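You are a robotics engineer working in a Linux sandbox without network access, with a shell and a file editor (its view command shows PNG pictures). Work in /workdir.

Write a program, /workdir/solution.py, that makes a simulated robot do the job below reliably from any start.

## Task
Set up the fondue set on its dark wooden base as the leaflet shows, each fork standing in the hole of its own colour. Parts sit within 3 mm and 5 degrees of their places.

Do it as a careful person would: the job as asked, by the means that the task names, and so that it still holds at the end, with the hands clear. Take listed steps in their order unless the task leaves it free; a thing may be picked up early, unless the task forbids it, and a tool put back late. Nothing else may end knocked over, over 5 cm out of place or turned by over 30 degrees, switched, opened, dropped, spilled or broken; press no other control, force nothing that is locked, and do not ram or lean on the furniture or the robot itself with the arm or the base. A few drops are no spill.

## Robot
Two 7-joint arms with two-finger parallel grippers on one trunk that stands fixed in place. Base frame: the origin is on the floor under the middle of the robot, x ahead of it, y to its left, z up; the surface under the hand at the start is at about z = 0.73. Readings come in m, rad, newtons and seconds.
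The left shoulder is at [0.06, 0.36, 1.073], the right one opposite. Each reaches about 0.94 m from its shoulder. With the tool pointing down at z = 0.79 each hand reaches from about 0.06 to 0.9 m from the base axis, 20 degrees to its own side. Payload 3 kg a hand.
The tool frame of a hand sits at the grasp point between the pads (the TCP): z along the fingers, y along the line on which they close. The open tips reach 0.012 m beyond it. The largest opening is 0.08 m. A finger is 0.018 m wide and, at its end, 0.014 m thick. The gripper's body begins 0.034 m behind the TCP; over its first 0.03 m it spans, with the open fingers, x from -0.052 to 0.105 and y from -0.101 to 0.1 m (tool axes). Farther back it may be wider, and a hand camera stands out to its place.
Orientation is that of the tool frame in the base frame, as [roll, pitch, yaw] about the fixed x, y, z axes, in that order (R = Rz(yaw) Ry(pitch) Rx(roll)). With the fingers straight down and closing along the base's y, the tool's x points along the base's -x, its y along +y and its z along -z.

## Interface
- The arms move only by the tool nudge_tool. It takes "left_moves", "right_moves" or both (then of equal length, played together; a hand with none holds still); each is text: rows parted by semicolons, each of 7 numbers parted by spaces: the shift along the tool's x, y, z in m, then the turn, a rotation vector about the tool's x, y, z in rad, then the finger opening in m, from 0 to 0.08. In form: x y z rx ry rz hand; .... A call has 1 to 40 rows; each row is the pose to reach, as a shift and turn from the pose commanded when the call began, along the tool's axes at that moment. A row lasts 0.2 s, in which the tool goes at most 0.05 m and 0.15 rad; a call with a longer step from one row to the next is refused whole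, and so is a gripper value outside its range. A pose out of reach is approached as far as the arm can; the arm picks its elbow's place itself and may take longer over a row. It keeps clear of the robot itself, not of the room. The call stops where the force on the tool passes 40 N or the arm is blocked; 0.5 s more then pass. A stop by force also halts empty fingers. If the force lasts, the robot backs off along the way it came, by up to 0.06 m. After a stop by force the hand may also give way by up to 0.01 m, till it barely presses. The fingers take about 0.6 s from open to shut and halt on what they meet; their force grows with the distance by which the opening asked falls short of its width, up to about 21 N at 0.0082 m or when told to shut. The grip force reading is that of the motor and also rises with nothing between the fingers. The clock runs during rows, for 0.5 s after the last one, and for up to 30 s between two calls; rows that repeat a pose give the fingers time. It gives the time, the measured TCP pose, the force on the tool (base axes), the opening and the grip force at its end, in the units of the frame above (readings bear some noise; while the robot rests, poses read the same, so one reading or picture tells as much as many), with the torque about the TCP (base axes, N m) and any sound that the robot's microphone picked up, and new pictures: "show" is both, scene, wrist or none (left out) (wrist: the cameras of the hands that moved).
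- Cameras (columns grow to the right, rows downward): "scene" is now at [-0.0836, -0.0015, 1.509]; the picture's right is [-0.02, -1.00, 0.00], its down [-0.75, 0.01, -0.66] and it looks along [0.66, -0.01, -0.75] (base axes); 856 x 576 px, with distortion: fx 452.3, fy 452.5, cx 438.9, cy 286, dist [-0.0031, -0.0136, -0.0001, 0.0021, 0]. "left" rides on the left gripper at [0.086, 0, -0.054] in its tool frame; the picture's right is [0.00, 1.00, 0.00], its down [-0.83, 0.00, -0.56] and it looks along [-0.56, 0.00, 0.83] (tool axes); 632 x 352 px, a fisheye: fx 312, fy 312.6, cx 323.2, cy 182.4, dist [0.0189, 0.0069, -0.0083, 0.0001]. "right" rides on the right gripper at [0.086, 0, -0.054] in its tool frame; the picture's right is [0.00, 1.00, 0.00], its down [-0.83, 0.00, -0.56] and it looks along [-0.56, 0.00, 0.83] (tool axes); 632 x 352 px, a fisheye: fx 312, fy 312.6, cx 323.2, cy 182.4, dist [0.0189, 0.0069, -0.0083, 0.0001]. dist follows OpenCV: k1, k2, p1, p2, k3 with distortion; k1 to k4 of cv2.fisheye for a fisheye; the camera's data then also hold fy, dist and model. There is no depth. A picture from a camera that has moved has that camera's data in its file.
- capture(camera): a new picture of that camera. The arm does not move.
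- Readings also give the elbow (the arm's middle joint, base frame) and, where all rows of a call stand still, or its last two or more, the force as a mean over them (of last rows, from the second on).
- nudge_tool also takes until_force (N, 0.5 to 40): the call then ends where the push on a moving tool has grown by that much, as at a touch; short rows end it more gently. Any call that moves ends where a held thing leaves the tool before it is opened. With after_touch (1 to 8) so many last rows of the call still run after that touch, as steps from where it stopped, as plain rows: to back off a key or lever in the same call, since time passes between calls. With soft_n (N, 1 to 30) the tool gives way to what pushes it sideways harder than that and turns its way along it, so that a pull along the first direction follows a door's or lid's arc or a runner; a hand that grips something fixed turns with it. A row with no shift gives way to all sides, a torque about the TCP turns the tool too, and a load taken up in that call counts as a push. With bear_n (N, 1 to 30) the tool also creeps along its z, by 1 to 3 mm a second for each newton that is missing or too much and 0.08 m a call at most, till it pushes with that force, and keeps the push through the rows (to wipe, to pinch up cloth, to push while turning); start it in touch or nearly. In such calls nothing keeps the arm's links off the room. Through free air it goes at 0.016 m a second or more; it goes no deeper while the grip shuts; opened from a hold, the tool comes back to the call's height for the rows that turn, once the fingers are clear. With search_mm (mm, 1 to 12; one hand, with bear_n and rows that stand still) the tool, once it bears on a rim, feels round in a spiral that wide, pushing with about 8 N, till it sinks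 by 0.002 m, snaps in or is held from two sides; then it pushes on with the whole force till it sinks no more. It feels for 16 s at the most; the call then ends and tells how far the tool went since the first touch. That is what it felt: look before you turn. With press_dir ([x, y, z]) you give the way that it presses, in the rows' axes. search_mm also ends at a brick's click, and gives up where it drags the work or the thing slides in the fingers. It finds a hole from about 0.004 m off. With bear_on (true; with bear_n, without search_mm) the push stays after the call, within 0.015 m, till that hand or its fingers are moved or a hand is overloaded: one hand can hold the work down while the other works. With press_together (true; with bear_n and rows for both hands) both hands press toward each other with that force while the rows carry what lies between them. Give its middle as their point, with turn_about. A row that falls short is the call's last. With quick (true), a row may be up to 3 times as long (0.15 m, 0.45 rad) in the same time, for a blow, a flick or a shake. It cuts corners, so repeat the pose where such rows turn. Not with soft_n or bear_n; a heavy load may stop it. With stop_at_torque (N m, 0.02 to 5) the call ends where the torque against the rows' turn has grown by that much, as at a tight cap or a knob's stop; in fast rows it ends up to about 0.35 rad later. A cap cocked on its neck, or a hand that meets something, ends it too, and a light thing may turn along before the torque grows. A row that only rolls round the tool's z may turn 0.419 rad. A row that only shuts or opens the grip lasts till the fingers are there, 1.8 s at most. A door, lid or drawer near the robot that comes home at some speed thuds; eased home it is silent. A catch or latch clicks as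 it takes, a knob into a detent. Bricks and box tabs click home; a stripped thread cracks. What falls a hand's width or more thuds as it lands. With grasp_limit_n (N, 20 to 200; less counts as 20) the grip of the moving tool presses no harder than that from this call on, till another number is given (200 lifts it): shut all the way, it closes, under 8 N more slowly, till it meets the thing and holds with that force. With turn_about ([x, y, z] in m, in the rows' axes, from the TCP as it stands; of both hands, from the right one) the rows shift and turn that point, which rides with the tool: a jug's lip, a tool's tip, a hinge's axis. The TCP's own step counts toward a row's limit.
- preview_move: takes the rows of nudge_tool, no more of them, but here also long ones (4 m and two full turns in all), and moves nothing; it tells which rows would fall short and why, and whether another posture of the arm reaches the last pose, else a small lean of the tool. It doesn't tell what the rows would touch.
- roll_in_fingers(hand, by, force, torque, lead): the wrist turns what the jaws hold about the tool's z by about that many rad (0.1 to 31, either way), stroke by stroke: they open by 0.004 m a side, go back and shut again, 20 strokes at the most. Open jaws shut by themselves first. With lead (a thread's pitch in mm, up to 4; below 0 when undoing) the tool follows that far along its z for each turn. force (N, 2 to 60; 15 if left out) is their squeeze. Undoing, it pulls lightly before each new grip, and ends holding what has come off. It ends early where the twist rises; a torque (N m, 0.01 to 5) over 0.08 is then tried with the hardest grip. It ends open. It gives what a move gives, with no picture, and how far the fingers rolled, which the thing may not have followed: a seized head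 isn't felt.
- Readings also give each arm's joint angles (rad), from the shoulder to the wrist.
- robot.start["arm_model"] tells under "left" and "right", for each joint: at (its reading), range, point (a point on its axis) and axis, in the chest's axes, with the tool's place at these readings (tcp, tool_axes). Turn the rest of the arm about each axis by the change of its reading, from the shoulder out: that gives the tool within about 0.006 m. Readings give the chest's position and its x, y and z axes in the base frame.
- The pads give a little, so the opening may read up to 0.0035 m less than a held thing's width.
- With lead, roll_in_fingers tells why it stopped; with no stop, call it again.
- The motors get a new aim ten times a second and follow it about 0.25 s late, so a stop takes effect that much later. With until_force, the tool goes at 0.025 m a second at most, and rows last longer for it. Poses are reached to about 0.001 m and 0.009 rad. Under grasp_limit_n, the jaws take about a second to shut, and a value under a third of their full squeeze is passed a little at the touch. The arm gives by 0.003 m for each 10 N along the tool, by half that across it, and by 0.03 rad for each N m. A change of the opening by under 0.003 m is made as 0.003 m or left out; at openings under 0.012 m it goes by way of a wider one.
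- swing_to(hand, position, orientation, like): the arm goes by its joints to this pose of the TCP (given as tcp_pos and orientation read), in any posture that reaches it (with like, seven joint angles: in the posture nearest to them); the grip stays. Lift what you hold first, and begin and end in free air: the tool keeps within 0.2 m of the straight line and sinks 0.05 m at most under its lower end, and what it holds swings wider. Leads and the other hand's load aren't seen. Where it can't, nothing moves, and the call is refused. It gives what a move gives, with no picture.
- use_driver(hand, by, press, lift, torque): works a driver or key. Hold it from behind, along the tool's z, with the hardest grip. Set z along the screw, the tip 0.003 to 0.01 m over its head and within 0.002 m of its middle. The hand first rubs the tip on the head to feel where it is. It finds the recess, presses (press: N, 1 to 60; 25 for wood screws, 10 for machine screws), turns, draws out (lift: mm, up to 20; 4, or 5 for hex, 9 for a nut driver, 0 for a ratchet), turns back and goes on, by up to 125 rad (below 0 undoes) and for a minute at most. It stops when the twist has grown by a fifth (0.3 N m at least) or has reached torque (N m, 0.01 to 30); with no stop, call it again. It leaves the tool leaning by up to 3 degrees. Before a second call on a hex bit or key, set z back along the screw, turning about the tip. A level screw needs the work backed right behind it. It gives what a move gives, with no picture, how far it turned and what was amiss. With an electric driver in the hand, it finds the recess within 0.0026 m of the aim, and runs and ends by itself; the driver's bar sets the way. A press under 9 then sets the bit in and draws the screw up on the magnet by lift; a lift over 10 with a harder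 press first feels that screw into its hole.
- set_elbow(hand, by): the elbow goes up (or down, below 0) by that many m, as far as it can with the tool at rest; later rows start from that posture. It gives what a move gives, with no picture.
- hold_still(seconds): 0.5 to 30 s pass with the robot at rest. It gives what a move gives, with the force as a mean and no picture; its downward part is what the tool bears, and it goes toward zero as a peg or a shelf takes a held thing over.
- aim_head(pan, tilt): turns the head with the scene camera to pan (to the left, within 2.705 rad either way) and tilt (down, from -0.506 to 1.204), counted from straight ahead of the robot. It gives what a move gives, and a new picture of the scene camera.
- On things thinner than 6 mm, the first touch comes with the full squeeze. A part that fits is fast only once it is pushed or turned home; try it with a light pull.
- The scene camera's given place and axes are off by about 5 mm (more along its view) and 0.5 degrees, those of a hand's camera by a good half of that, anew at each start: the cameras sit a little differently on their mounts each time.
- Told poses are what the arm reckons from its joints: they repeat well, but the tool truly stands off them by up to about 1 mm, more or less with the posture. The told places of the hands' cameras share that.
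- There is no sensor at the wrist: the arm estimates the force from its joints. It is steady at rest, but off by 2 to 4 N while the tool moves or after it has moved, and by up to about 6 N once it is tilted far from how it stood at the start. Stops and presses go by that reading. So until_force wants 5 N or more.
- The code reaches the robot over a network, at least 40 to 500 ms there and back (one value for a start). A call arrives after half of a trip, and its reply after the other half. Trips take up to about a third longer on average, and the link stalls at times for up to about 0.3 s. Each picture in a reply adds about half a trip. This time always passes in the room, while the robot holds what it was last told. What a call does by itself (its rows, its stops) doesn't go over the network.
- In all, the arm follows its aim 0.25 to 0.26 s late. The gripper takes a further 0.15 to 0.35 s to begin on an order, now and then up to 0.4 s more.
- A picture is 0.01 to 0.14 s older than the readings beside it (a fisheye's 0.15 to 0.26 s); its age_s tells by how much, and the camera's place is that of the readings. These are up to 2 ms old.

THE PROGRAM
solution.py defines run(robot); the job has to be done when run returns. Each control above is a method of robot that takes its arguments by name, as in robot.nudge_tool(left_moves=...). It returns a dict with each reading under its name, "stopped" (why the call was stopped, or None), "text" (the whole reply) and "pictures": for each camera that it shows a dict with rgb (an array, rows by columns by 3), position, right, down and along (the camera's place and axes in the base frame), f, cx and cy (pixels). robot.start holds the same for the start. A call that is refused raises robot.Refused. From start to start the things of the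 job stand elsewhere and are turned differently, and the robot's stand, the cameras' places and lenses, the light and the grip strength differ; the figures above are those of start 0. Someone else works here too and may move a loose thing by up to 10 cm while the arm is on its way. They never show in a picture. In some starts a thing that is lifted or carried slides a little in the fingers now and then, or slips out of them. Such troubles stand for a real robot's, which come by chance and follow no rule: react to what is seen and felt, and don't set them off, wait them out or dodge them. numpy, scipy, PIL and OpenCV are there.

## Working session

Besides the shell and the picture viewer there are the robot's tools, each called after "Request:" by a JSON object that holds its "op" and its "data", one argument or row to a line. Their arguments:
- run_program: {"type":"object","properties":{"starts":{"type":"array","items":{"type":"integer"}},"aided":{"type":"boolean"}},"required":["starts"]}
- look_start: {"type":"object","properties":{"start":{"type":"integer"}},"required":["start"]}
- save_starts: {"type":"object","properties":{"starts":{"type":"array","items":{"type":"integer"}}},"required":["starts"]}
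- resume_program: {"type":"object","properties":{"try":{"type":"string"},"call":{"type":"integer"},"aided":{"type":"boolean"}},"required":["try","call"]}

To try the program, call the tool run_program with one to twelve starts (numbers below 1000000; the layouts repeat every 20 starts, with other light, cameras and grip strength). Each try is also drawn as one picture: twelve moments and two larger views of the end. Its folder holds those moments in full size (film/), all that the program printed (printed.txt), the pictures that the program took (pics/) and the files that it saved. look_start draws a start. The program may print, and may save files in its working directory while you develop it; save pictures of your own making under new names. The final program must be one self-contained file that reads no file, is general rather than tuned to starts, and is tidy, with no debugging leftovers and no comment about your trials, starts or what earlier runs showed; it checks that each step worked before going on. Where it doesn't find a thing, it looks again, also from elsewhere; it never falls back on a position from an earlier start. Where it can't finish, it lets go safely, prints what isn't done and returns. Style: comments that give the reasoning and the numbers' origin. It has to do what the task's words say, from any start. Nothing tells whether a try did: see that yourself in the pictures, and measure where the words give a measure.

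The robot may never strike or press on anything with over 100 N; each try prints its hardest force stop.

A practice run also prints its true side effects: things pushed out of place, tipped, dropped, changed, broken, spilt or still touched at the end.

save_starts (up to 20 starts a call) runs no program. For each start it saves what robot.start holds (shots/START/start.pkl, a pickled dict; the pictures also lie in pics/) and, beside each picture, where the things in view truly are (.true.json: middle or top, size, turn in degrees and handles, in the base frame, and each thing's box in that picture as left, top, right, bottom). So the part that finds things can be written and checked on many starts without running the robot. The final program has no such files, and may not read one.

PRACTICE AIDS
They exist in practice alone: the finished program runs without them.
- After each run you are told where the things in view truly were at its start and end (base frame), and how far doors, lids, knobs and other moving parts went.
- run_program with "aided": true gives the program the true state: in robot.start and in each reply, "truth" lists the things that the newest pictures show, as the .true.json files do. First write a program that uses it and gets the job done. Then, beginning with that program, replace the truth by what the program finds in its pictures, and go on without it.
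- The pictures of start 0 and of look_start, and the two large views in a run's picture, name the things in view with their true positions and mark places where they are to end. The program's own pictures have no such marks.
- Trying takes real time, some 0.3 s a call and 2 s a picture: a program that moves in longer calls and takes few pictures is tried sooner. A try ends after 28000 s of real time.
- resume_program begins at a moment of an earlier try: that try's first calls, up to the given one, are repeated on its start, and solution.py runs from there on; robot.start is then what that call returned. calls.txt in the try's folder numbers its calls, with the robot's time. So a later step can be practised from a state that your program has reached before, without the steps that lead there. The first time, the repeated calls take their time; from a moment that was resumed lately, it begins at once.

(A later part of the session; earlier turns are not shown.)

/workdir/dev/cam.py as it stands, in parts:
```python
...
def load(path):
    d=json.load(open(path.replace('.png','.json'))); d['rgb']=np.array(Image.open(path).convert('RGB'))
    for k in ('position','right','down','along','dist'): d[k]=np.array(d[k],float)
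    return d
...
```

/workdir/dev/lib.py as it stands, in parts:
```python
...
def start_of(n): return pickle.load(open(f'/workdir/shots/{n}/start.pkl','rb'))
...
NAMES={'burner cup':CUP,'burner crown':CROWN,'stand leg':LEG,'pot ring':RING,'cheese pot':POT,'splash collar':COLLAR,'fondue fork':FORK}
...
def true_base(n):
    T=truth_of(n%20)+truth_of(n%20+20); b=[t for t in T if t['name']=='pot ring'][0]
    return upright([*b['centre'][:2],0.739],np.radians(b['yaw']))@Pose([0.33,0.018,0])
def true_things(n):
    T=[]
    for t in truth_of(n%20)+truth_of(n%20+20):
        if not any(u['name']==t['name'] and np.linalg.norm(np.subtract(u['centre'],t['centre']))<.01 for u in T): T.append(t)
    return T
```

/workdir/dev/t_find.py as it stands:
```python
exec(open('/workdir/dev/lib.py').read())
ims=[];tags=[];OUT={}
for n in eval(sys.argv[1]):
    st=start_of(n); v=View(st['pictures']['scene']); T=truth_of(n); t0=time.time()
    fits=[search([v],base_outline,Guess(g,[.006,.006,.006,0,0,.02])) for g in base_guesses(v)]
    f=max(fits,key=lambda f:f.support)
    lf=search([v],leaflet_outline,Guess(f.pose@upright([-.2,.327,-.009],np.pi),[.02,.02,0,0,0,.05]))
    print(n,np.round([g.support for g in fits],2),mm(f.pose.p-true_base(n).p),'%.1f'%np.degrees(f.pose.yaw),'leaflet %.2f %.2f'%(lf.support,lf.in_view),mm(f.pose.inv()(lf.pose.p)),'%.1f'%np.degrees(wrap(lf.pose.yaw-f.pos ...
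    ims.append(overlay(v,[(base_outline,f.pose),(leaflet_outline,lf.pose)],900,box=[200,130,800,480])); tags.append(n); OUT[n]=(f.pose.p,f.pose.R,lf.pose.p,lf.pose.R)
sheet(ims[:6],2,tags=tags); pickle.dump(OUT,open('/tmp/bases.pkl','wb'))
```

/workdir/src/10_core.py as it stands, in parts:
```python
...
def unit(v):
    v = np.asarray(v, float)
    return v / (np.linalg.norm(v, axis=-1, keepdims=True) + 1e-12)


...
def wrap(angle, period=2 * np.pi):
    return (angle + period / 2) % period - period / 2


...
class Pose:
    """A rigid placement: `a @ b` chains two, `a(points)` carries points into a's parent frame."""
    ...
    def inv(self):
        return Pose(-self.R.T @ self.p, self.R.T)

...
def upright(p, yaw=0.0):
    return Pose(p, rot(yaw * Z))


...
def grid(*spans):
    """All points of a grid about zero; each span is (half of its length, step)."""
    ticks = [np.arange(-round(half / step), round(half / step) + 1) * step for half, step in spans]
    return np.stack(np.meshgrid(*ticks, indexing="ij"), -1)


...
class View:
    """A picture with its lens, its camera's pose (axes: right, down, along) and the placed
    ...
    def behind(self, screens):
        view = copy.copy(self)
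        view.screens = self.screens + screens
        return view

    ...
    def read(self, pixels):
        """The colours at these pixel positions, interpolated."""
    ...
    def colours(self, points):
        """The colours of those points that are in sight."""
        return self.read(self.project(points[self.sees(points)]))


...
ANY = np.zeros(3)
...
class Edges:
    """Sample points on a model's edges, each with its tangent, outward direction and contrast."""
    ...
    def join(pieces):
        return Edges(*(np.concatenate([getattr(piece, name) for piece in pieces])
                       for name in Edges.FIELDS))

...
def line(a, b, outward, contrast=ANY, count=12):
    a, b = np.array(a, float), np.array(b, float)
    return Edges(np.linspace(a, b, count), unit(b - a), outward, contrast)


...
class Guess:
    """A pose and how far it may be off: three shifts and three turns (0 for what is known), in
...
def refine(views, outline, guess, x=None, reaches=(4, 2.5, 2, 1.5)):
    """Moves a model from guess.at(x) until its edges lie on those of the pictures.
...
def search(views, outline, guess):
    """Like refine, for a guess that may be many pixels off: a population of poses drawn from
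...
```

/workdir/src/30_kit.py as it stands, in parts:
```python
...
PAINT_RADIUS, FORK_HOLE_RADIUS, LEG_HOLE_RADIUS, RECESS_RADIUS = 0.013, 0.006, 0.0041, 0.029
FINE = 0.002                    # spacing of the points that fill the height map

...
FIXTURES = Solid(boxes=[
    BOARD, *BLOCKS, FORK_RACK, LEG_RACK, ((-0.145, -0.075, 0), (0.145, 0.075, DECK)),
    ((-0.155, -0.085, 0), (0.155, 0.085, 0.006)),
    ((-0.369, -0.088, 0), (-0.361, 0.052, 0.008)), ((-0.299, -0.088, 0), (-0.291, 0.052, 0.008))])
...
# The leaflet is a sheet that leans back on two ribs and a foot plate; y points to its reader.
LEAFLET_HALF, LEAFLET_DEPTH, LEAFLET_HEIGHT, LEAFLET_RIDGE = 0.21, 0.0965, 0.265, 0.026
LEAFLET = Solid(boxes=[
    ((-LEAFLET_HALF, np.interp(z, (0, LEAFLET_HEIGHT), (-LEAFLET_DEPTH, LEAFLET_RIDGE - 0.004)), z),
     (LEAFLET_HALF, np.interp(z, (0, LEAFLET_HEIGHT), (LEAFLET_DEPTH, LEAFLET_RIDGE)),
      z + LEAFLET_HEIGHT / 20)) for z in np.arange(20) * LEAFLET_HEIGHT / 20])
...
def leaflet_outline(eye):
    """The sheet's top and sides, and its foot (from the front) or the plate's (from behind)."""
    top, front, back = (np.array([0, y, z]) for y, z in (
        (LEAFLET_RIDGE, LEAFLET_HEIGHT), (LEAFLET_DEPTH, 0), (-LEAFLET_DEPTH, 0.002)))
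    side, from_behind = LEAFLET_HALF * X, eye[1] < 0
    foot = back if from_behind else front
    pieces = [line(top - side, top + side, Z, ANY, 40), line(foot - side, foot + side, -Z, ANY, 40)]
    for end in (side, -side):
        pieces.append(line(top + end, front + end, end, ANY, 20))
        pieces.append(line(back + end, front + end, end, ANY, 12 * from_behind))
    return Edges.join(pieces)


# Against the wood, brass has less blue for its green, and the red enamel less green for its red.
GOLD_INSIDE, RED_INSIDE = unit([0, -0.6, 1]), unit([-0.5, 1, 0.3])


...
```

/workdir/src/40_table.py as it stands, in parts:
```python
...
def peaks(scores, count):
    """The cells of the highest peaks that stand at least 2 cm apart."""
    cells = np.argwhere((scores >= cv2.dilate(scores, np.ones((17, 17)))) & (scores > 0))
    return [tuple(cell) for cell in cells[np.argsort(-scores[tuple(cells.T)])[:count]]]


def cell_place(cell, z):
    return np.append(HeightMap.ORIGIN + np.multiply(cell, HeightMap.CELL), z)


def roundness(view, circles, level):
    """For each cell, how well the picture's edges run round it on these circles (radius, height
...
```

View /tmp/a.png

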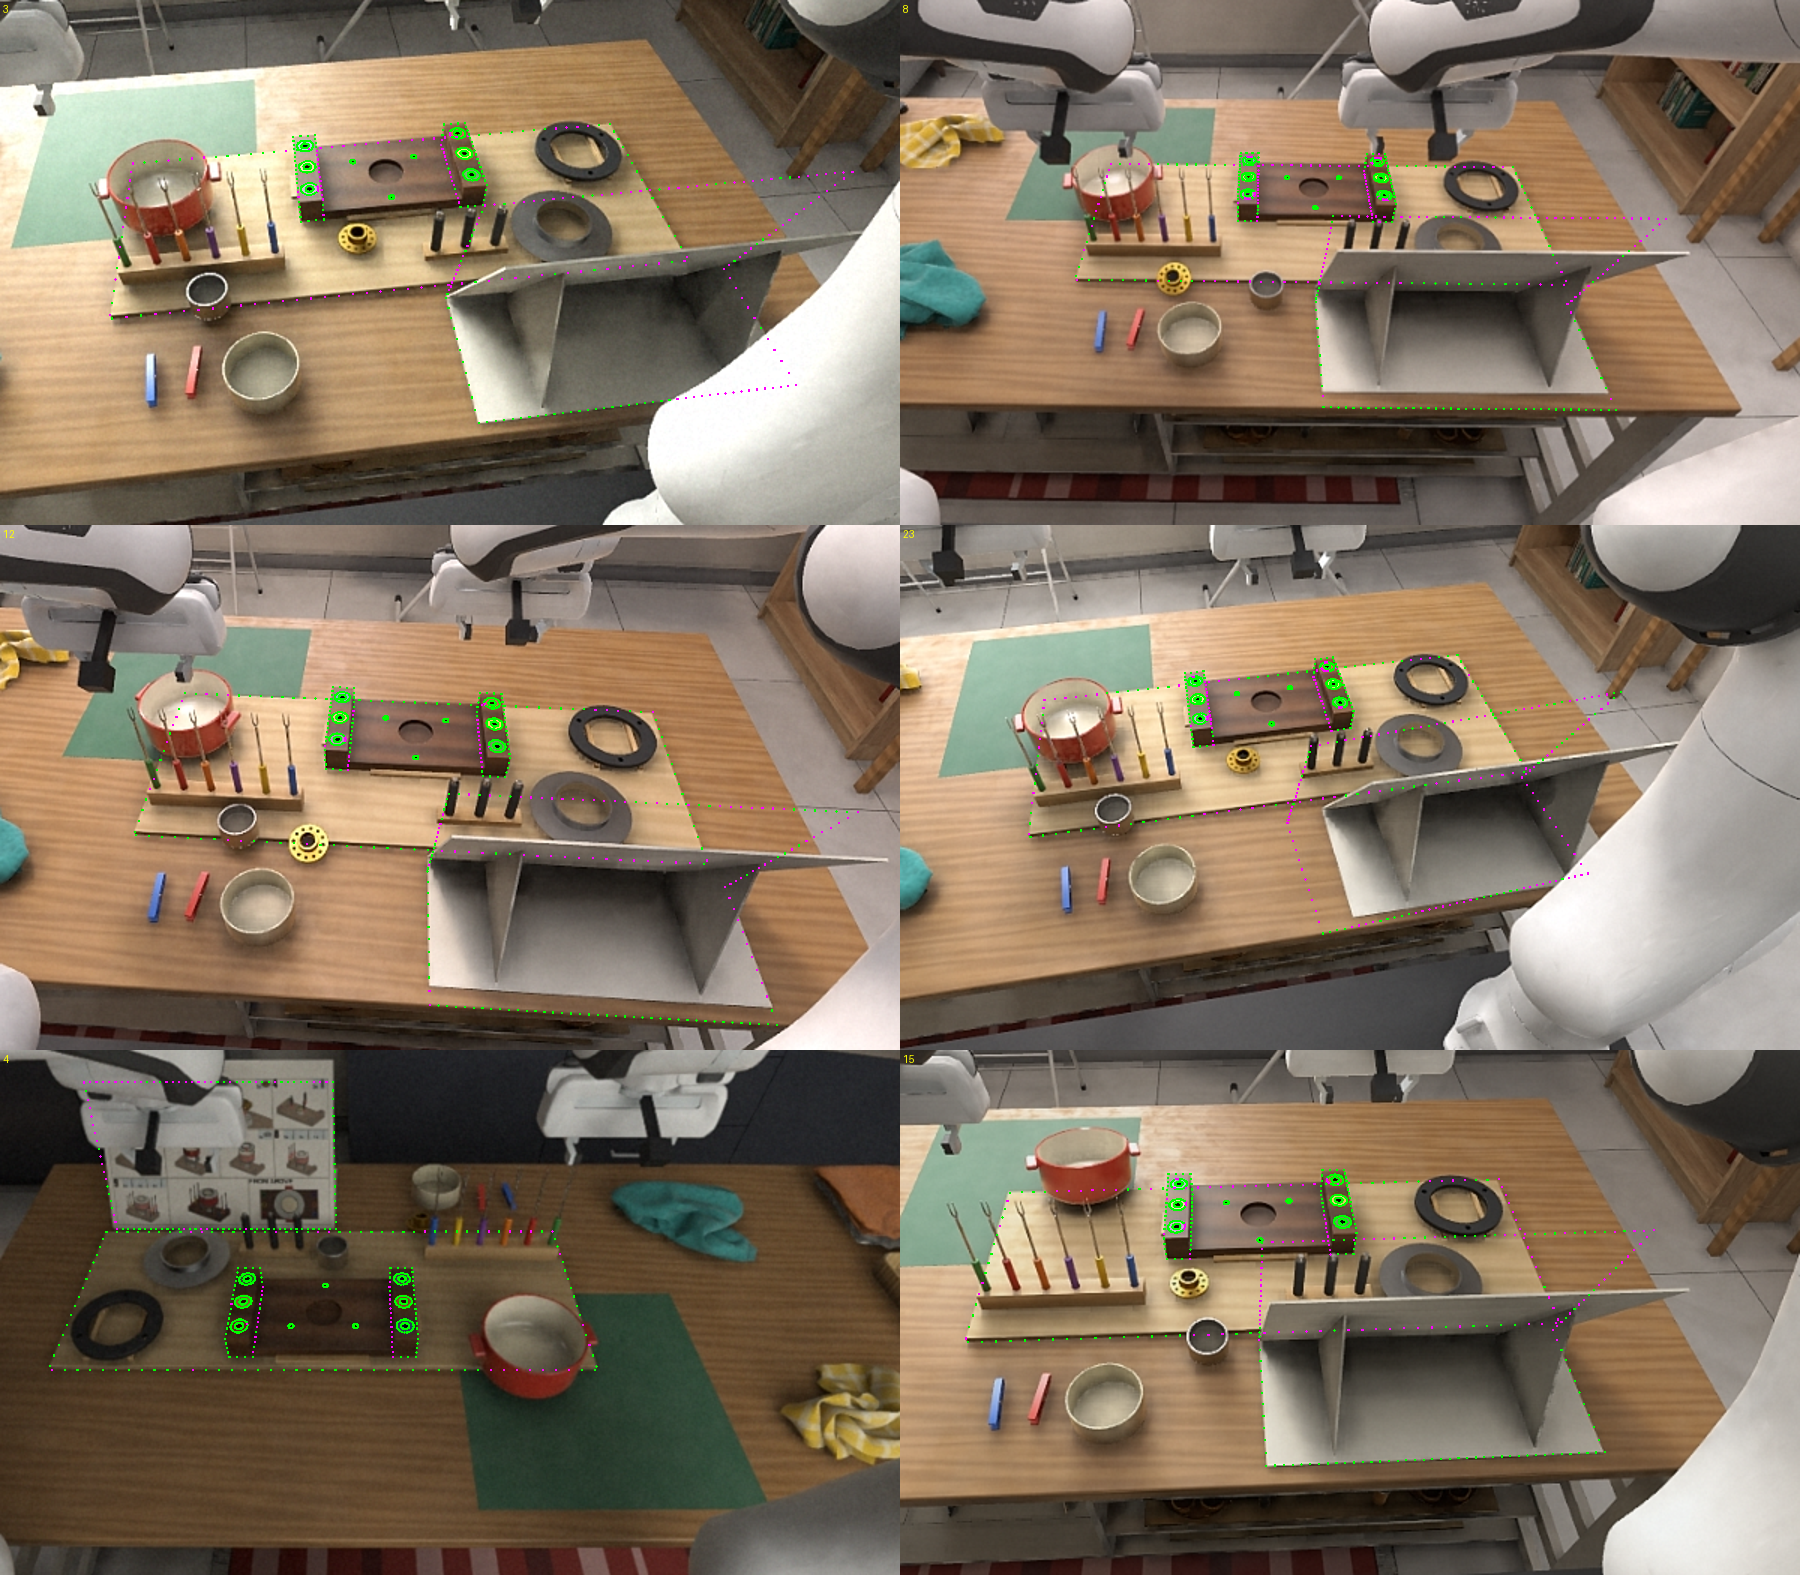

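```bash
cd /workdir && python dev/t_find.py "range(40)" >/dev/null; python - <<'E'
exec(open('/workdir/dev/lib.py').read())
Bs=pickle.load(open('/tmp/bases.pkl','rb'))
V={n:View(start_of(n)['pictures']['scene']) for n in (0,1,4,5,7,10,14,15,17,24,25,27)}
for ridge in np.arange(-.06,.03,.005):
    r=[]
    for n,v in V.items():
        LEAFLET_RIDGE=ridge
        f=refine([v],leaflet_outline,Guess(Pose(*Bs[n][:2])@upright([-.2,.327,-.009],np.pi),[.002,.002,0,0,0,.005])); r.append(f.support)
    print('%.3f'%ridge,np.round(r,2),'%.2f'%np.mean(r))
E
```

```text
-0.060 [0.56 0.87 0.54 0.87 0.62 0.9  0.84 0.86 0.86 0.47 0.75 0.78] 0.74
-0.055 [0.67 0.78 0.61 0.69 0.74 0.76 0.69 0.77 0.56 0.59 0.63 0.5 ] 0.67
-0.050 [0.54 0.81 0.66 0.48 0.67 0.5  0.55 0.57 0.68 0.61 0.59 0.68] 0.61
-0.045 [0.58 0.48 0.49 0.54 0.51 0.47 0.54 0.54 0.63 0.57 0.49 0.45] 0.52
-0.040 [0.54 0.56 0.51 0.56 0.5  0.64 0.47 0.54 0.56 0.67 0.45 0.56] 0.55
-0.035 [0.55 0.55 0.52 0.61 0.53 0.54 0.49 0.55 0.54 0.66 0.52 0.55] 0.55
-0.030 [0.56 0.57 0.52 0.57 0.54 0.58 0.5  0.55 0.56 0.58 0.52 0.52] 0.55
-0.025 [0.52 0.58 0.53 0.51 0.5  0.49 0.53 0.56 0.53 0.6  0.45 0.51] 0.53
-0.020 [0.55 0.56 0.53 0.54 0.46 0.52 0.56 0.56 0.5  0.58 0.48 0.49] 0.53
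-0.015 [0.51 0.56 0.53 0.51 0.46 0.48 0.52 0.54 0.52 0.56 0.46 0.47] 0.51
-0.010 [0.55 0.57 0.53 0.54 0.49 0.53 0.58 0.53 0.55 0.58 0.49 0.51] 0.54
-0.005 [0.56 0.54 0.54 0.56 0.52 0.51 0.52 0.54 0.56 0.58 0.48 0.51] 0.53
-0.000 [0.59 0.56 0.53 0.55 0.53 0.49 0.52 0.52 0.58 0.6  0.54 0.55] 0.55
0.005 [0.51 0.57 0.59 0.58 0.51 0.54 0.49 0.52 0.52 0.59 0.54 0.5 ] 0.54
0.010 [0.56 0.56 0.59 0.56 0.47 0.52 0.47 0.55 0.54 0.58 0.51 0.48] 0.53
0.015 [0.59 0.49 0.56 0.52 0.49 0.52 0.46 0.53 0.57 0.56 0.47 0.48] 0.52
0.020 [0.52 0.61 0.57 0.53 0.49 0.56 0.6  0.59 0.51 0.56 0.53 0.46] 0.55
0.025 [0.56 0.55 0.56 0.54 0.5  0.5  0.5  0.59 0.58 0.63 0.51 0.47] 0.54
```

```bash
cd /workdir && python - <<'E'
exec(open('/workdir/dev/lib.py').read())
Bs=pickle.load(open('/tmp/bases.pkl','rb'))
V={n:View(start_of(n)['pictures']['scene']) for n in (0,1,4,5,7,10,14,15,17,24,25,27)}
for H in (.26,.265,.27):
  for ridge in np.arange(-.068,-.052,.003):
    r=[]
    for n,v in V.items():
        LEAFLET_RIDGE=ridge; LEAFLET_HEIGHT=H
        f=refine([v],leaflet_outline,Guess(Pose(*Bs[n][:2])@upright([-.2,.327,-.009],np.pi),[.002,.002,0,0,0,.005])); r.append(f.support)
    print(H,'%.3f'%ridge,np.round(r,2),'%.2f'%np.mean(r))
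E
ls runs/005_start24/pics runs/004_start24/pics runs/003_start4/pics | tr '\n' ' '
```

```text
0.26 -0.068 [0.53 0.5  0.38 0.51 0.47 0.48 0.46 0.58 0.51 0.6  0.46 0.5 ] 0.50
0.26 -0.065 [0.55 0.49 0.6  0.55 0.47 0.49 0.46 0.6  0.5  0.59 0.48 0.51] 0.52
0.26 -0.062 [0.56 0.5  0.64 0.57 0.46 0.5  0.47 0.54 0.51 0.59 0.46 0.46] 0.52
0.26 -0.059 [0.56 0.52 0.65 0.6  0.48 0.54 0.47 0.59 0.54 0.58 0.49 0.5 ] 0.54
0.26 -0.056 [0.59 0.84 0.49 0.84 0.78 0.87 0.8  0.87 0.86 0.47 0.81 0.81] 0.75
0.26 -0.053 [0.83 0.9  0.48 0.73 0.82 0.86 0.86 0.58 0.89 0.51 0.85 0.85] 0.76
0.265 -0.068 [0.54 0.48 0.48 0.54 0.47 0.49 0.46 0.6  0.51 0.56 0.47 0.5 ] 0.51
0.265 -0.065 [0.56 0.51 0.48 0.55 0.46 0.5  0.47 0.57 0.52 0.56 0.47 0.47] 0.51
0.265 -0.062 [0.55 0.53 0.47 0.6  0.47 0.76 0.48 0.68 0.51 0.53 0.49 0.47] 0.55
0.265 -0.059 [0.69 0.87 0.41 0.83 0.79 0.9  0.86 0.86 0.86 0.52 0.81 0.82] 0.77
0.265 -0.056 [0.9  0.89 0.62 0.63 0.83 0.58 0.78 0.74 0.84 0.54 0.69 0.82] 0.74
0.265 -0.053 [0.78 0.77 0.63 0.73 0.67 0.73 0.82 0.71 0.82 0.6  0.78 0.74] 0.73
0.27 -0.068 [0.54 0.5  0.49 0.54 0.45 0.48 0.47 0.55 0.5  0.53 0.46 0.48] 0.50
0.27 -0.065 [0.55 0.62 0.47 0.68 0.47 0.85 0.57 0.84 0.65 0.53 0.47 0.48] 0.60
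0.27 -0.062 [0.85 0.86 0.47 0.87 0.79 0.85 0.85 0.84 0.86 0.5  0.8  0.81] 0.78
0.27 -0.059 [0.83 0.63 0.47 0.62 0.77 0.79 0.71 0.77 0.57 0.55 0.66 0.8 ] 0.68
0.27 -0.056 [0.76 0.8  0.48 0.72 0.68 0.76 0.81 0.5  0.79 0.56 0.8  0.73] 0.70
0.27 -0.053 [0.49 0.73 0.47 0.47 0.6  0.49 0.57 0.57 0.55 0.58 0.5  0.58] 0.55
runs/003_start4/pics: 000_left.json 000_left.png 000_right.json 000_right.png 000_scene.json 000_scene.png 003_left.json 003_left.png 006_left.json 006_left.png 008_left.json 008_left.png 010_left.json 010_left.png 013_left.json 013_left.png 015_left.json 015_left.png 017_left.json 017_left.png 020_scene.json 020_scene.png  runs/004_start24/pics: 000_left.json 000_left.png 000_right.json 000_right.png 000_scene.json 000_scene.png  runs/005_start24/pics: 000_left.json 000_left.png 000_right.json 000_right.png 000_scene.json 000_scene.png 006_left.json 006_left.png 011_left.json 011_left.png 016_left.json 016_left.png 019_left.json 019_left.png 021_left.json 021_left.png 024_left.json 024_left.png 026_left.json 026_left.png 030_left.json 030_left.png 035_left.json 035_left.png 040_left.json 040_left.png 045_left.json 045_left.png 047_left.json 047_left.png 052_right.json 052_right.png 057_right.json 057_right.png 062_right.json 062_right.png 066_right.json 066_right.png 
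```

```bash
cd /workdir && python - <<'E'
p='src/30_kit.py'; s=open(p).read()
s=s.replace("0.21, 0.0965, 0.265, 0.026","0.21, 0.0965, 0.265, -0.0575")
s=s.replace("""    pieces = [line(top - side, top + side, Z, ANY, 40), line(foot - side, foot + side, -Z, ANY, 40)]
    for end in (side, -side):
        pieces.append(line(top + end, front + end, end, ANY, 20))
        pieces.append(line(back + end, front + end, end, ANY, 12 * from_behind))
    return Edges.join(pieces)


# Against the wood, brass has less blue for its green, and the red enamel less green for its red.
GOLD_INSIDE, RED_INSIDE = unit([0, -0.6, 1]), unit([-0.5, 1, 0.3])
""","""    pieces = [line(top - side, top + side, Z, PALE_INSIDE, 40),
              line(foot - side, foot + side, -Z, PALE_INSIDE, 40)]
    for end in (side, -side):
        pieces.append(line(top + end, front + end, end, PALE_INSIDE, 20))
        pieces.append(line(back + end, front + end, end, PALE_INSIDE, 12 * from_behind))
    return Edges.join(pieces)
""")
s=s.replace("""FINE = 0.002 ""","""# Against the wood, brass has less blue for its green, the red enamel less green for its red, and
# paper more blue for its red.
GOLD_INSIDE, RED_INSIDE, PALE_INSIDE = unit([[0, -0.6, 1], [-0.5, 1, 0.3], [0.4, 0, -1]])
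FINE = 0.002 """)
open(p,'w').write(s)
E
sed -i 's/\[.02,.02,0,0,0,.05\]/[.04,.02,0,0,0,.05]/' dev/t_find.py; python dev/t_find.py "range(40)" | cut -d']' -f3- | paste - - 
cat > dev/t_parts.py <<'E'
exec(open('/workdir/dev/lib.py').read())
Bs=pickle.load(open('/tmp/bases.pkl','rb')); R={k:[] for k in NAMES}
for n in range(40):
    st=start_of(n); v=View(st['pictures']['scene']); B=Pose(*Bs[n][:2]); Lf=Pose(*Bs[n][2:]); tb=true_base(n)
    v.pose=tb@B.inv()@v.pose; Lf=tb@B.inv()@Lf; B=tb
    v=v.behind([(B,FIXTURES),(Lf,LEAFLET)])
    wood=np.median(v.colours(B(np.column_stack([grid((.4,.02),(.14,.02)).reshape(-1,2)+[0,.06],np.zeros(41*15)]))),0)
    for name,k in NAMES.items():
        if not k.circles: continue
        T=[t for t in true_things(n) if t['name']==name]
        if not T: continue
        votes=roundness(v,k.circles,B.p[2])
        for rank,c in enumerate(peaks(votes,6)):
            g=upright(cell_place(c,B.p[2])); tl=.1
            f=search([v],k.outline,Guess(g,[.004,.004,.002,tl,tl,k.period/3],g@Pose(k.height*Z)))
            cols=v.colours(f.pose(k.patch_points)); col=np.median(cols,0)/wood if len(cols) else np.ones(3)
            d=np.linalg.norm(f.pose(k.height/2*Z)[:2]-T[0]['centre'][:2])
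            R[name].append((n,rank,votes[c]/len(k.circles),f.support,f.in_view,d,*col,np.degrees(f.pose.tilt),T[0]['tilt'],np.degrees(wrap(f.pose.yaw-np.radians(T[0]['yaw']),k.period or 1e-9))))
pickle.dump(R,open('/tmp/R.pkl','wb'))
E
time python dev/t_parts.py; cat > /tmp/show.py <<'E'
import pickle,numpy as np
np.set_printoptions(suppress=True,linewidth=200,precision=2)
for k,r in pickle.load(open('/tmp/R.pkl','rb')).items():
    if not r: continue
    r=np.array(r); r[:,5]*=1e3; ok=r[:,5]<15; print('==',k,'found in',len(set(r[ok,0])),'of',len(set(r[:,0])),'missing',set(r[:,0])-set(r[ok,0]))
    print('n rank vote sup inview d r g b tilt truetilt dyaw')
    t=r[ok]; print(np.percentile(t,[0,10,50,90,100],0)); print('worst true');print(t[np.argsort(t[:,3])[:3]]); f=r[~ok&(r[:,4]>.3)]; print('best false');print(f[np.argsort(-f[:,3])[:5]])
E
python /tmp/show.py
```

```text
 89.3 leaflet 0.47 1.00 [-202.3  319.6   -9. ] -0.1 1.1s	 90.2 leaflet 0.42 1.00 [-198.8  320.3   -9. ] -0.1 0.9s
 89.5 leaflet 0.46 1.00 [-215.3  327.4   -9. ] -0.2 1.0s	 90.2 leaflet 0.54 1.00 [-261.3  335.1   -9. ] -0.1 0.9s
 -90.1 leaflet 0.58 1.00 [-199.3  331.8   -9. ] -0.2 0.9s	 90.2 leaflet 0.46 1.00 [-201.8  322.4   -9. ] -0.1 1.0s
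 89.9 leaflet 0.50 1.00 [-201.9  323.6   -9. ] 0.1 0.9s	 90.3 leaflet 0.47 1.00 [-198.7  319.7   -9. ] -0.0 1.0s
 89.9 leaflet 0.66 1.00 [-201.4  330.3   -9. ] 0.4 0.9s	 90.1 leaflet 0.39 1.00 [-199.7  324.4   -9. ] -0.1 0.9s
 90.6 leaflet 0.46 1.00 [-197.6  324.4   -9. ] -1.1 0.9s	 89.7 leaflet 0.49 1.00 [-202.5  319.1   -9. ] 0.0 0.9s
 90.1 leaflet 0.36 1.00 [-228.6  327.8   -9. ] -0.4 1.0s	 90.4 leaflet 0.67 1.00 [-200.3  326.2   -9. ] 0.1 0.9s
 90.3 leaflet 0.41 1.00 [-198.8  322.5   -9. ] -0.0 1.0s	 89.2 leaflet 0.50 1.00 [-201.6  326.2   -9. ] 0.2 0.9s
 89.8 leaflet 0.50 1.00 [-202.4  324.4   -9. ] 0.2 1.0s	 90.0 leaflet 0.51 1.00 [-199.5  322.3   -9. ] -0.1 0.9s
 90.3 leaflet 0.41 1.00 [-198.2  324.    -9. ] -0.1 0.9s	 90.8 leaflet 0.72 1.00 [-197.   327.7   -9. ] -0.4 1.0s
 89.8 leaflet 0.45 1.00 [-200.5  320.5   -9. ] -0.1 0.9s	 90.4 leaflet 0.43 1.00 [-198.3  321.9   -9. ] -0.1 0.9s
 89.7 leaflet 0.45 1.00 [-214.8  325.5   -9. ] 0.2 1.0s	 90.3 leaflet 0.44 1.00 [-262.7  331.4   -9. ] 0.1 0.9s
 -90.4 leaflet 0.58 1.00 [-201.4  329.1   -9. ] 1.0 0.9s	 90.3 leaflet 0.41 1.00 [-197.8  321.4   -9. ] -0.1 1.1s
 89.7 leaflet 0.44 1.00 [-201.3  319.4   -9. ] -0.0 1.0s	 90.1 leaflet 0.48 1.00 [-199.5  320.3   -9. ] -0.1 1.0s
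 89.5 leaflet 0.48 1.00 [-199.2  326.5   -9. ] -0.3 0.9s	 90.3 leaflet 0.45 1.00 [-196.8  325.2   -9. ] -1.1 0.9s
 90.1 leaflet 0.47 1.00 [-198.5  320.5   -9. ] -0.0 0.9s	 90.4 leaflet 0.46 1.00 [-197.4  321.4   -9. ] -0.2 0.9s
 90.6 leaflet 0.36 1.00 [-227.1  327.3   -9. ] 0.5 1.1s	 90.6 leaflet 0.44 1.00 [-199.9  322.6   -9. ] -0.1 0.9s
 90.4 leaflet 0.46 1.00 [-198.4  322.7   -9. ] -0.1 1.0s	 90.1 leaflet 0.57 1.00 [-200.4  326.1   -9. ] 0.5 1.0s
 89.8 leaflet 0.58 1.00 [-201.6  327.1   -9. ] 0.4 0.9s	 89.8 leaflet 0.46 1.00 [-201.1  322.7   -9. ] -0.6 1.1s
 89.5 leaflet 0.47 1.00 [-201.8  327.4   -9. ] 0.2 1.0s	 90.4 leaflet 0.37 1.00 [-198.5  327.9   -9. ] -0.3 1.1s
== burner cup found in 40 of 40 missing set()
n rank vote sup inview d r g b tilt truetilt dyaw
[[ 0.    0.    0.49  0.54  1.    0.85  0.34  0.37  0.43  0.68  0.   -0.  ]
 [ 3.9   0.    0.59  0.58  1.    1.57  0.35  0.39  0.46  1.69  0.   -0.  ]
 [19.5   0.    0.73  0.67  1.    3.72  0.46  0.5   0.6   3.03  0.   -0.  ]
 [35.1   1.1   0.78  0.81  1.    6.6   0.53  0.58  0.69  5.96 15.4   0.  ]
 [39.    4.    0.84  0.87  1.   13.09  0.56  0.62  0.74  9.77 19.    0.  ]]
worst true
[[18.    0.    0.69  0.54  1.    6.88  0.34  0.39  0.46  5.85 19.    0.  ]
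 [38.    0.    0.74  0.57  1.    7.3   0.35  0.39  0.44  6.27 19.    0.  ]
 [24.    0.    0.56  0.58  1.    0.96  0.5   0.58  0.7   4.6   0.   -0.  ]]
best false
[[ 15.     4.     0.39   0.77   1.    90.87   0.77   0.73   0.46   5.77  10.     0.  ]
 [ 14.     4.     0.56   0.74   1.   153.81   0.69   0.61   0.39   8.71   0.     0.  ]
 [ 13.     5.     0.42   0.68   1.   177.96   0.97   0.94   0.54   1.49   0.     0.  ]
 [ 34.     4.     0.52   0.67   1.   153.44   0.73   0.64   0.32   8.5    0.     0.  ]
 [  3.     5.     0.44   0.66   1.   222.82   0.65   0.55   0.26   5.67   0.    -0.  ]]
== burner crown found in 38 of 40 missing {np.float64(24.0), np.float64(4.0)}
n rank vote sup inview d r g b tilt truetilt dyaw
[[ 0.    0.    0.57  0.52  1.    0.29  0.73  0.66  0.36  0.1   0.   -2.19]
 [ 4.4   0.    0.61  0.57  1.    0.65  0.81  0.74  0.41  0.52  0.   -1.4 ]
 [19.5   0.    0.68  0.73  1.    1.28  1.03  0.96  0.57  1.58  0.   -0.18]
 [35.3   0.    0.78  0.89  1.    4.21  1.22  1.32  0.95  7.94 14.9   1.  ]
 [39.    0.    0.8   0.91  1.    9.69  1.4   1.49  1.18 12.43 21.   13.78]]
worst true
[[ 1.    0.    0.8   0.52  1.    0.58  0.73  0.66  0.36  0.29  0.   -2.19]
 [ 6.    0.    0.65  0.53  1.    2.28  0.95  0.9   0.56  0.98  0.   -1.2 ]
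 [27.    0.    0.57  0.55  1.    0.29  0.9   0.83  0.53  1.52  0.    1.26]]
best false
[[ 19.     3.     0.43   0.5    0.54 173.72   0.68   0.67   0.78   3.15   0.     6.46]
 [ 39.     2.     0.43   0.46   0.58 174.43   0.63   0.65   0.69   2.98   0.     7.96]
 [ 11.     4.     0.41   0.38   1.    64.07   0.54   0.6    0.72   2.15   0.     1.89]
 [ 30.     1.     0.45   0.36   1.   104.61   0.48   0.52   0.59   1.38   0.    -2.26]
 [ 31.     1.     0.47   0.35   1.    66.7    0.45   0.52   0.63   2.6    0.    -4.96]]
== pot ring found in 39 of 40 missing {np.float64(30.0)}
n rank vote sup inview d r g b tilt truetilt dyaw
[[ 0.    0.    0.6   0.57  0.8   7.31  0.28  0.32  0.39  0.09  0.   -0.66]
 [ 3.8   0.    0.67  0.76  0.83  8.    0.32  0.36  0.45  0.21  0.   -0.37]
 [19.    0.    0.73  0.81  0.94  9.3   0.35  0.39  0.48  0.5   0.    0.1 ]
 [35.2   0.    0.77  0.85  0.95 10.95  0.39  0.44  0.55  0.76  0.    0.57]
 [39.    0.    0.8   0.89  0.96 12.42  0.41  0.47  0.57  1.16  0.   55.36]]
worst true
[[ 9.    0.    0.75  0.57  0.88  9.85  0.41  0.46  0.57  0.42  0.   29.12]
 [16.    0.    0.6   0.63  0.94  8.41  0.35  0.39  0.51  0.53  0.    0.49]
 [29.    0.    0.72  0.63  0.95 10.72  0.38  0.43  0.54  0.72  0.   55.36]]
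best false
[[ 37.     5.     0.26   0.63   0.74 598.75   0.86   0.53   0.5   18.25   0.   -55.28]
 [ 14.     1.     0.41   0.51   1.   646.63   0.66   0.66   0.68  14.99   0.    23.01]
 [ 21.     2.     0.32   0.5    0.64 163.68   0.53   0.59   0.67   7.45   0.    42.38]
 [ 22.     2.     0.34   0.5    0.66 164.57   0.51   0.56   0.66   7.8    0.    25.02]
 [ 22.     1.     0.38   0.49   1.   646.13   0.74   0.76   0.78  14.51   0.    17.56]]
== cheese pot found in 40 of 40 missing set()
n rank vote sup inview d r g b tilt truetilt dyaw
[[  0.     0.     0.32   0.38   1.     0.17   0.92   0.76   0.83   0.1    0.   -86.99]
 [  4.     0.     0.44   0.42   1.     0.62   0.96   0.83   0.91   1.01   0.   -62.65]
 [ 20.     1.     0.54   0.69   1.     2.25   1.03   0.92   1.07   1.6    0.    -9.78]
 [ 35.     1.     0.71   0.86   1.     4.86   1.14   1.09   1.22   2.77   0.    46.03]
 [ 39.     3.     0.74   0.98   1.    14.73   1.37   1.42   1.73  12.11  12.    78.09]]
worst true
[[ 38.     1.     0.5    0.38   1.     3.52   1.09   1.07   1.18   1.37   0.    29.07]
 [ 28.     1.     0.52   0.39   1.     4.84   1.37   1.42   1.73   2.2    0.   -18.73]
 [ 29.     0.     0.64   0.41   1.     4.64   1.04   1.     1.11   2.77   0.   -45.7 ]]
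best false
[[   9.      3.      0.33    0.49    1.    751.71    0.8     0.92    1.17    6.74    0.    -54.98]
 [   3.      3.      0.3     0.48    1.    915.85    0.63    0.7     0.86    4.91    0.     -7.57]
 [  30.      1.      0.36    0.46    1.    735.6     0.82    0.75    0.68    2.      0.    -74.53]
 [  31.      4.      0.36    0.44    1.    663.96    0.8     0.75    0.7     1.77    0.     77.14]
 [  37.      5.      0.33    0.43    1.   1174.94    0.94    1.11    1.36    1.59    0.     -7.54]]
== splash collar found in 40 of 40 missing set()
n rank vote sup inview d r g b tilt truetilt dyaw
[[ 0.    0.    0.31  0.72  0.55  0.26  0.51  0.56  0.61  0.04  0.   -0.  ]
 [ 3.9   0.    0.35  0.74  0.62  0.47  0.53  0.57  0.65  0.22  0.    0.  ]
 [19.5   1.    0.46  0.81  0.84  1.11  0.56  0.6   0.73  0.7   0.    0.  ]
 [35.1   1.    0.53  0.88  0.88  2.31  0.6   0.68  0.8   1.58  0.    0.  ]
 [39.    1.    0.56  0.91  1.    2.84  0.79  0.94  1.21  1.98  0.    0.  ]]
worst true
[[ 3.    0.    0.56  0.72  0.88  1.38  0.55  0.59  0.73  0.68  0.    0.  ]
 [12.    1.    0.49  0.72  0.9   0.69  0.51  0.57  0.68  0.21  0.    0.  ]
 [ 4.    0.    0.49  0.74  1.    2.84  0.79  0.94  1.21  1.63  0.   -0.  ]]
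best false
[[  33.      1.      0.51    0.67    0.89  167.56    0.34    0.38    0.49    8.12    0.      0.  ]
 [  28.      0.      0.51    0.67    0.98  160.04    0.31    0.35    0.39    2.7     0.      0.  ]
 [  24.      2.      0.33    0.66    0.31  232.58    1.31    1.51    1.91    7.75    0.     -0.  ]
 [  30.      0.      0.32    0.65    1.   1347.24    0.71    0.41    0.55    2.56    0.      0.  ]
 [  23.      1.      0.52    0.64    0.99  162.57    0.38    0.43    0.54    2.33    0.      0.  ]]
real	2m10.491s
user	2m6.391s
sys	0m5.838s
```

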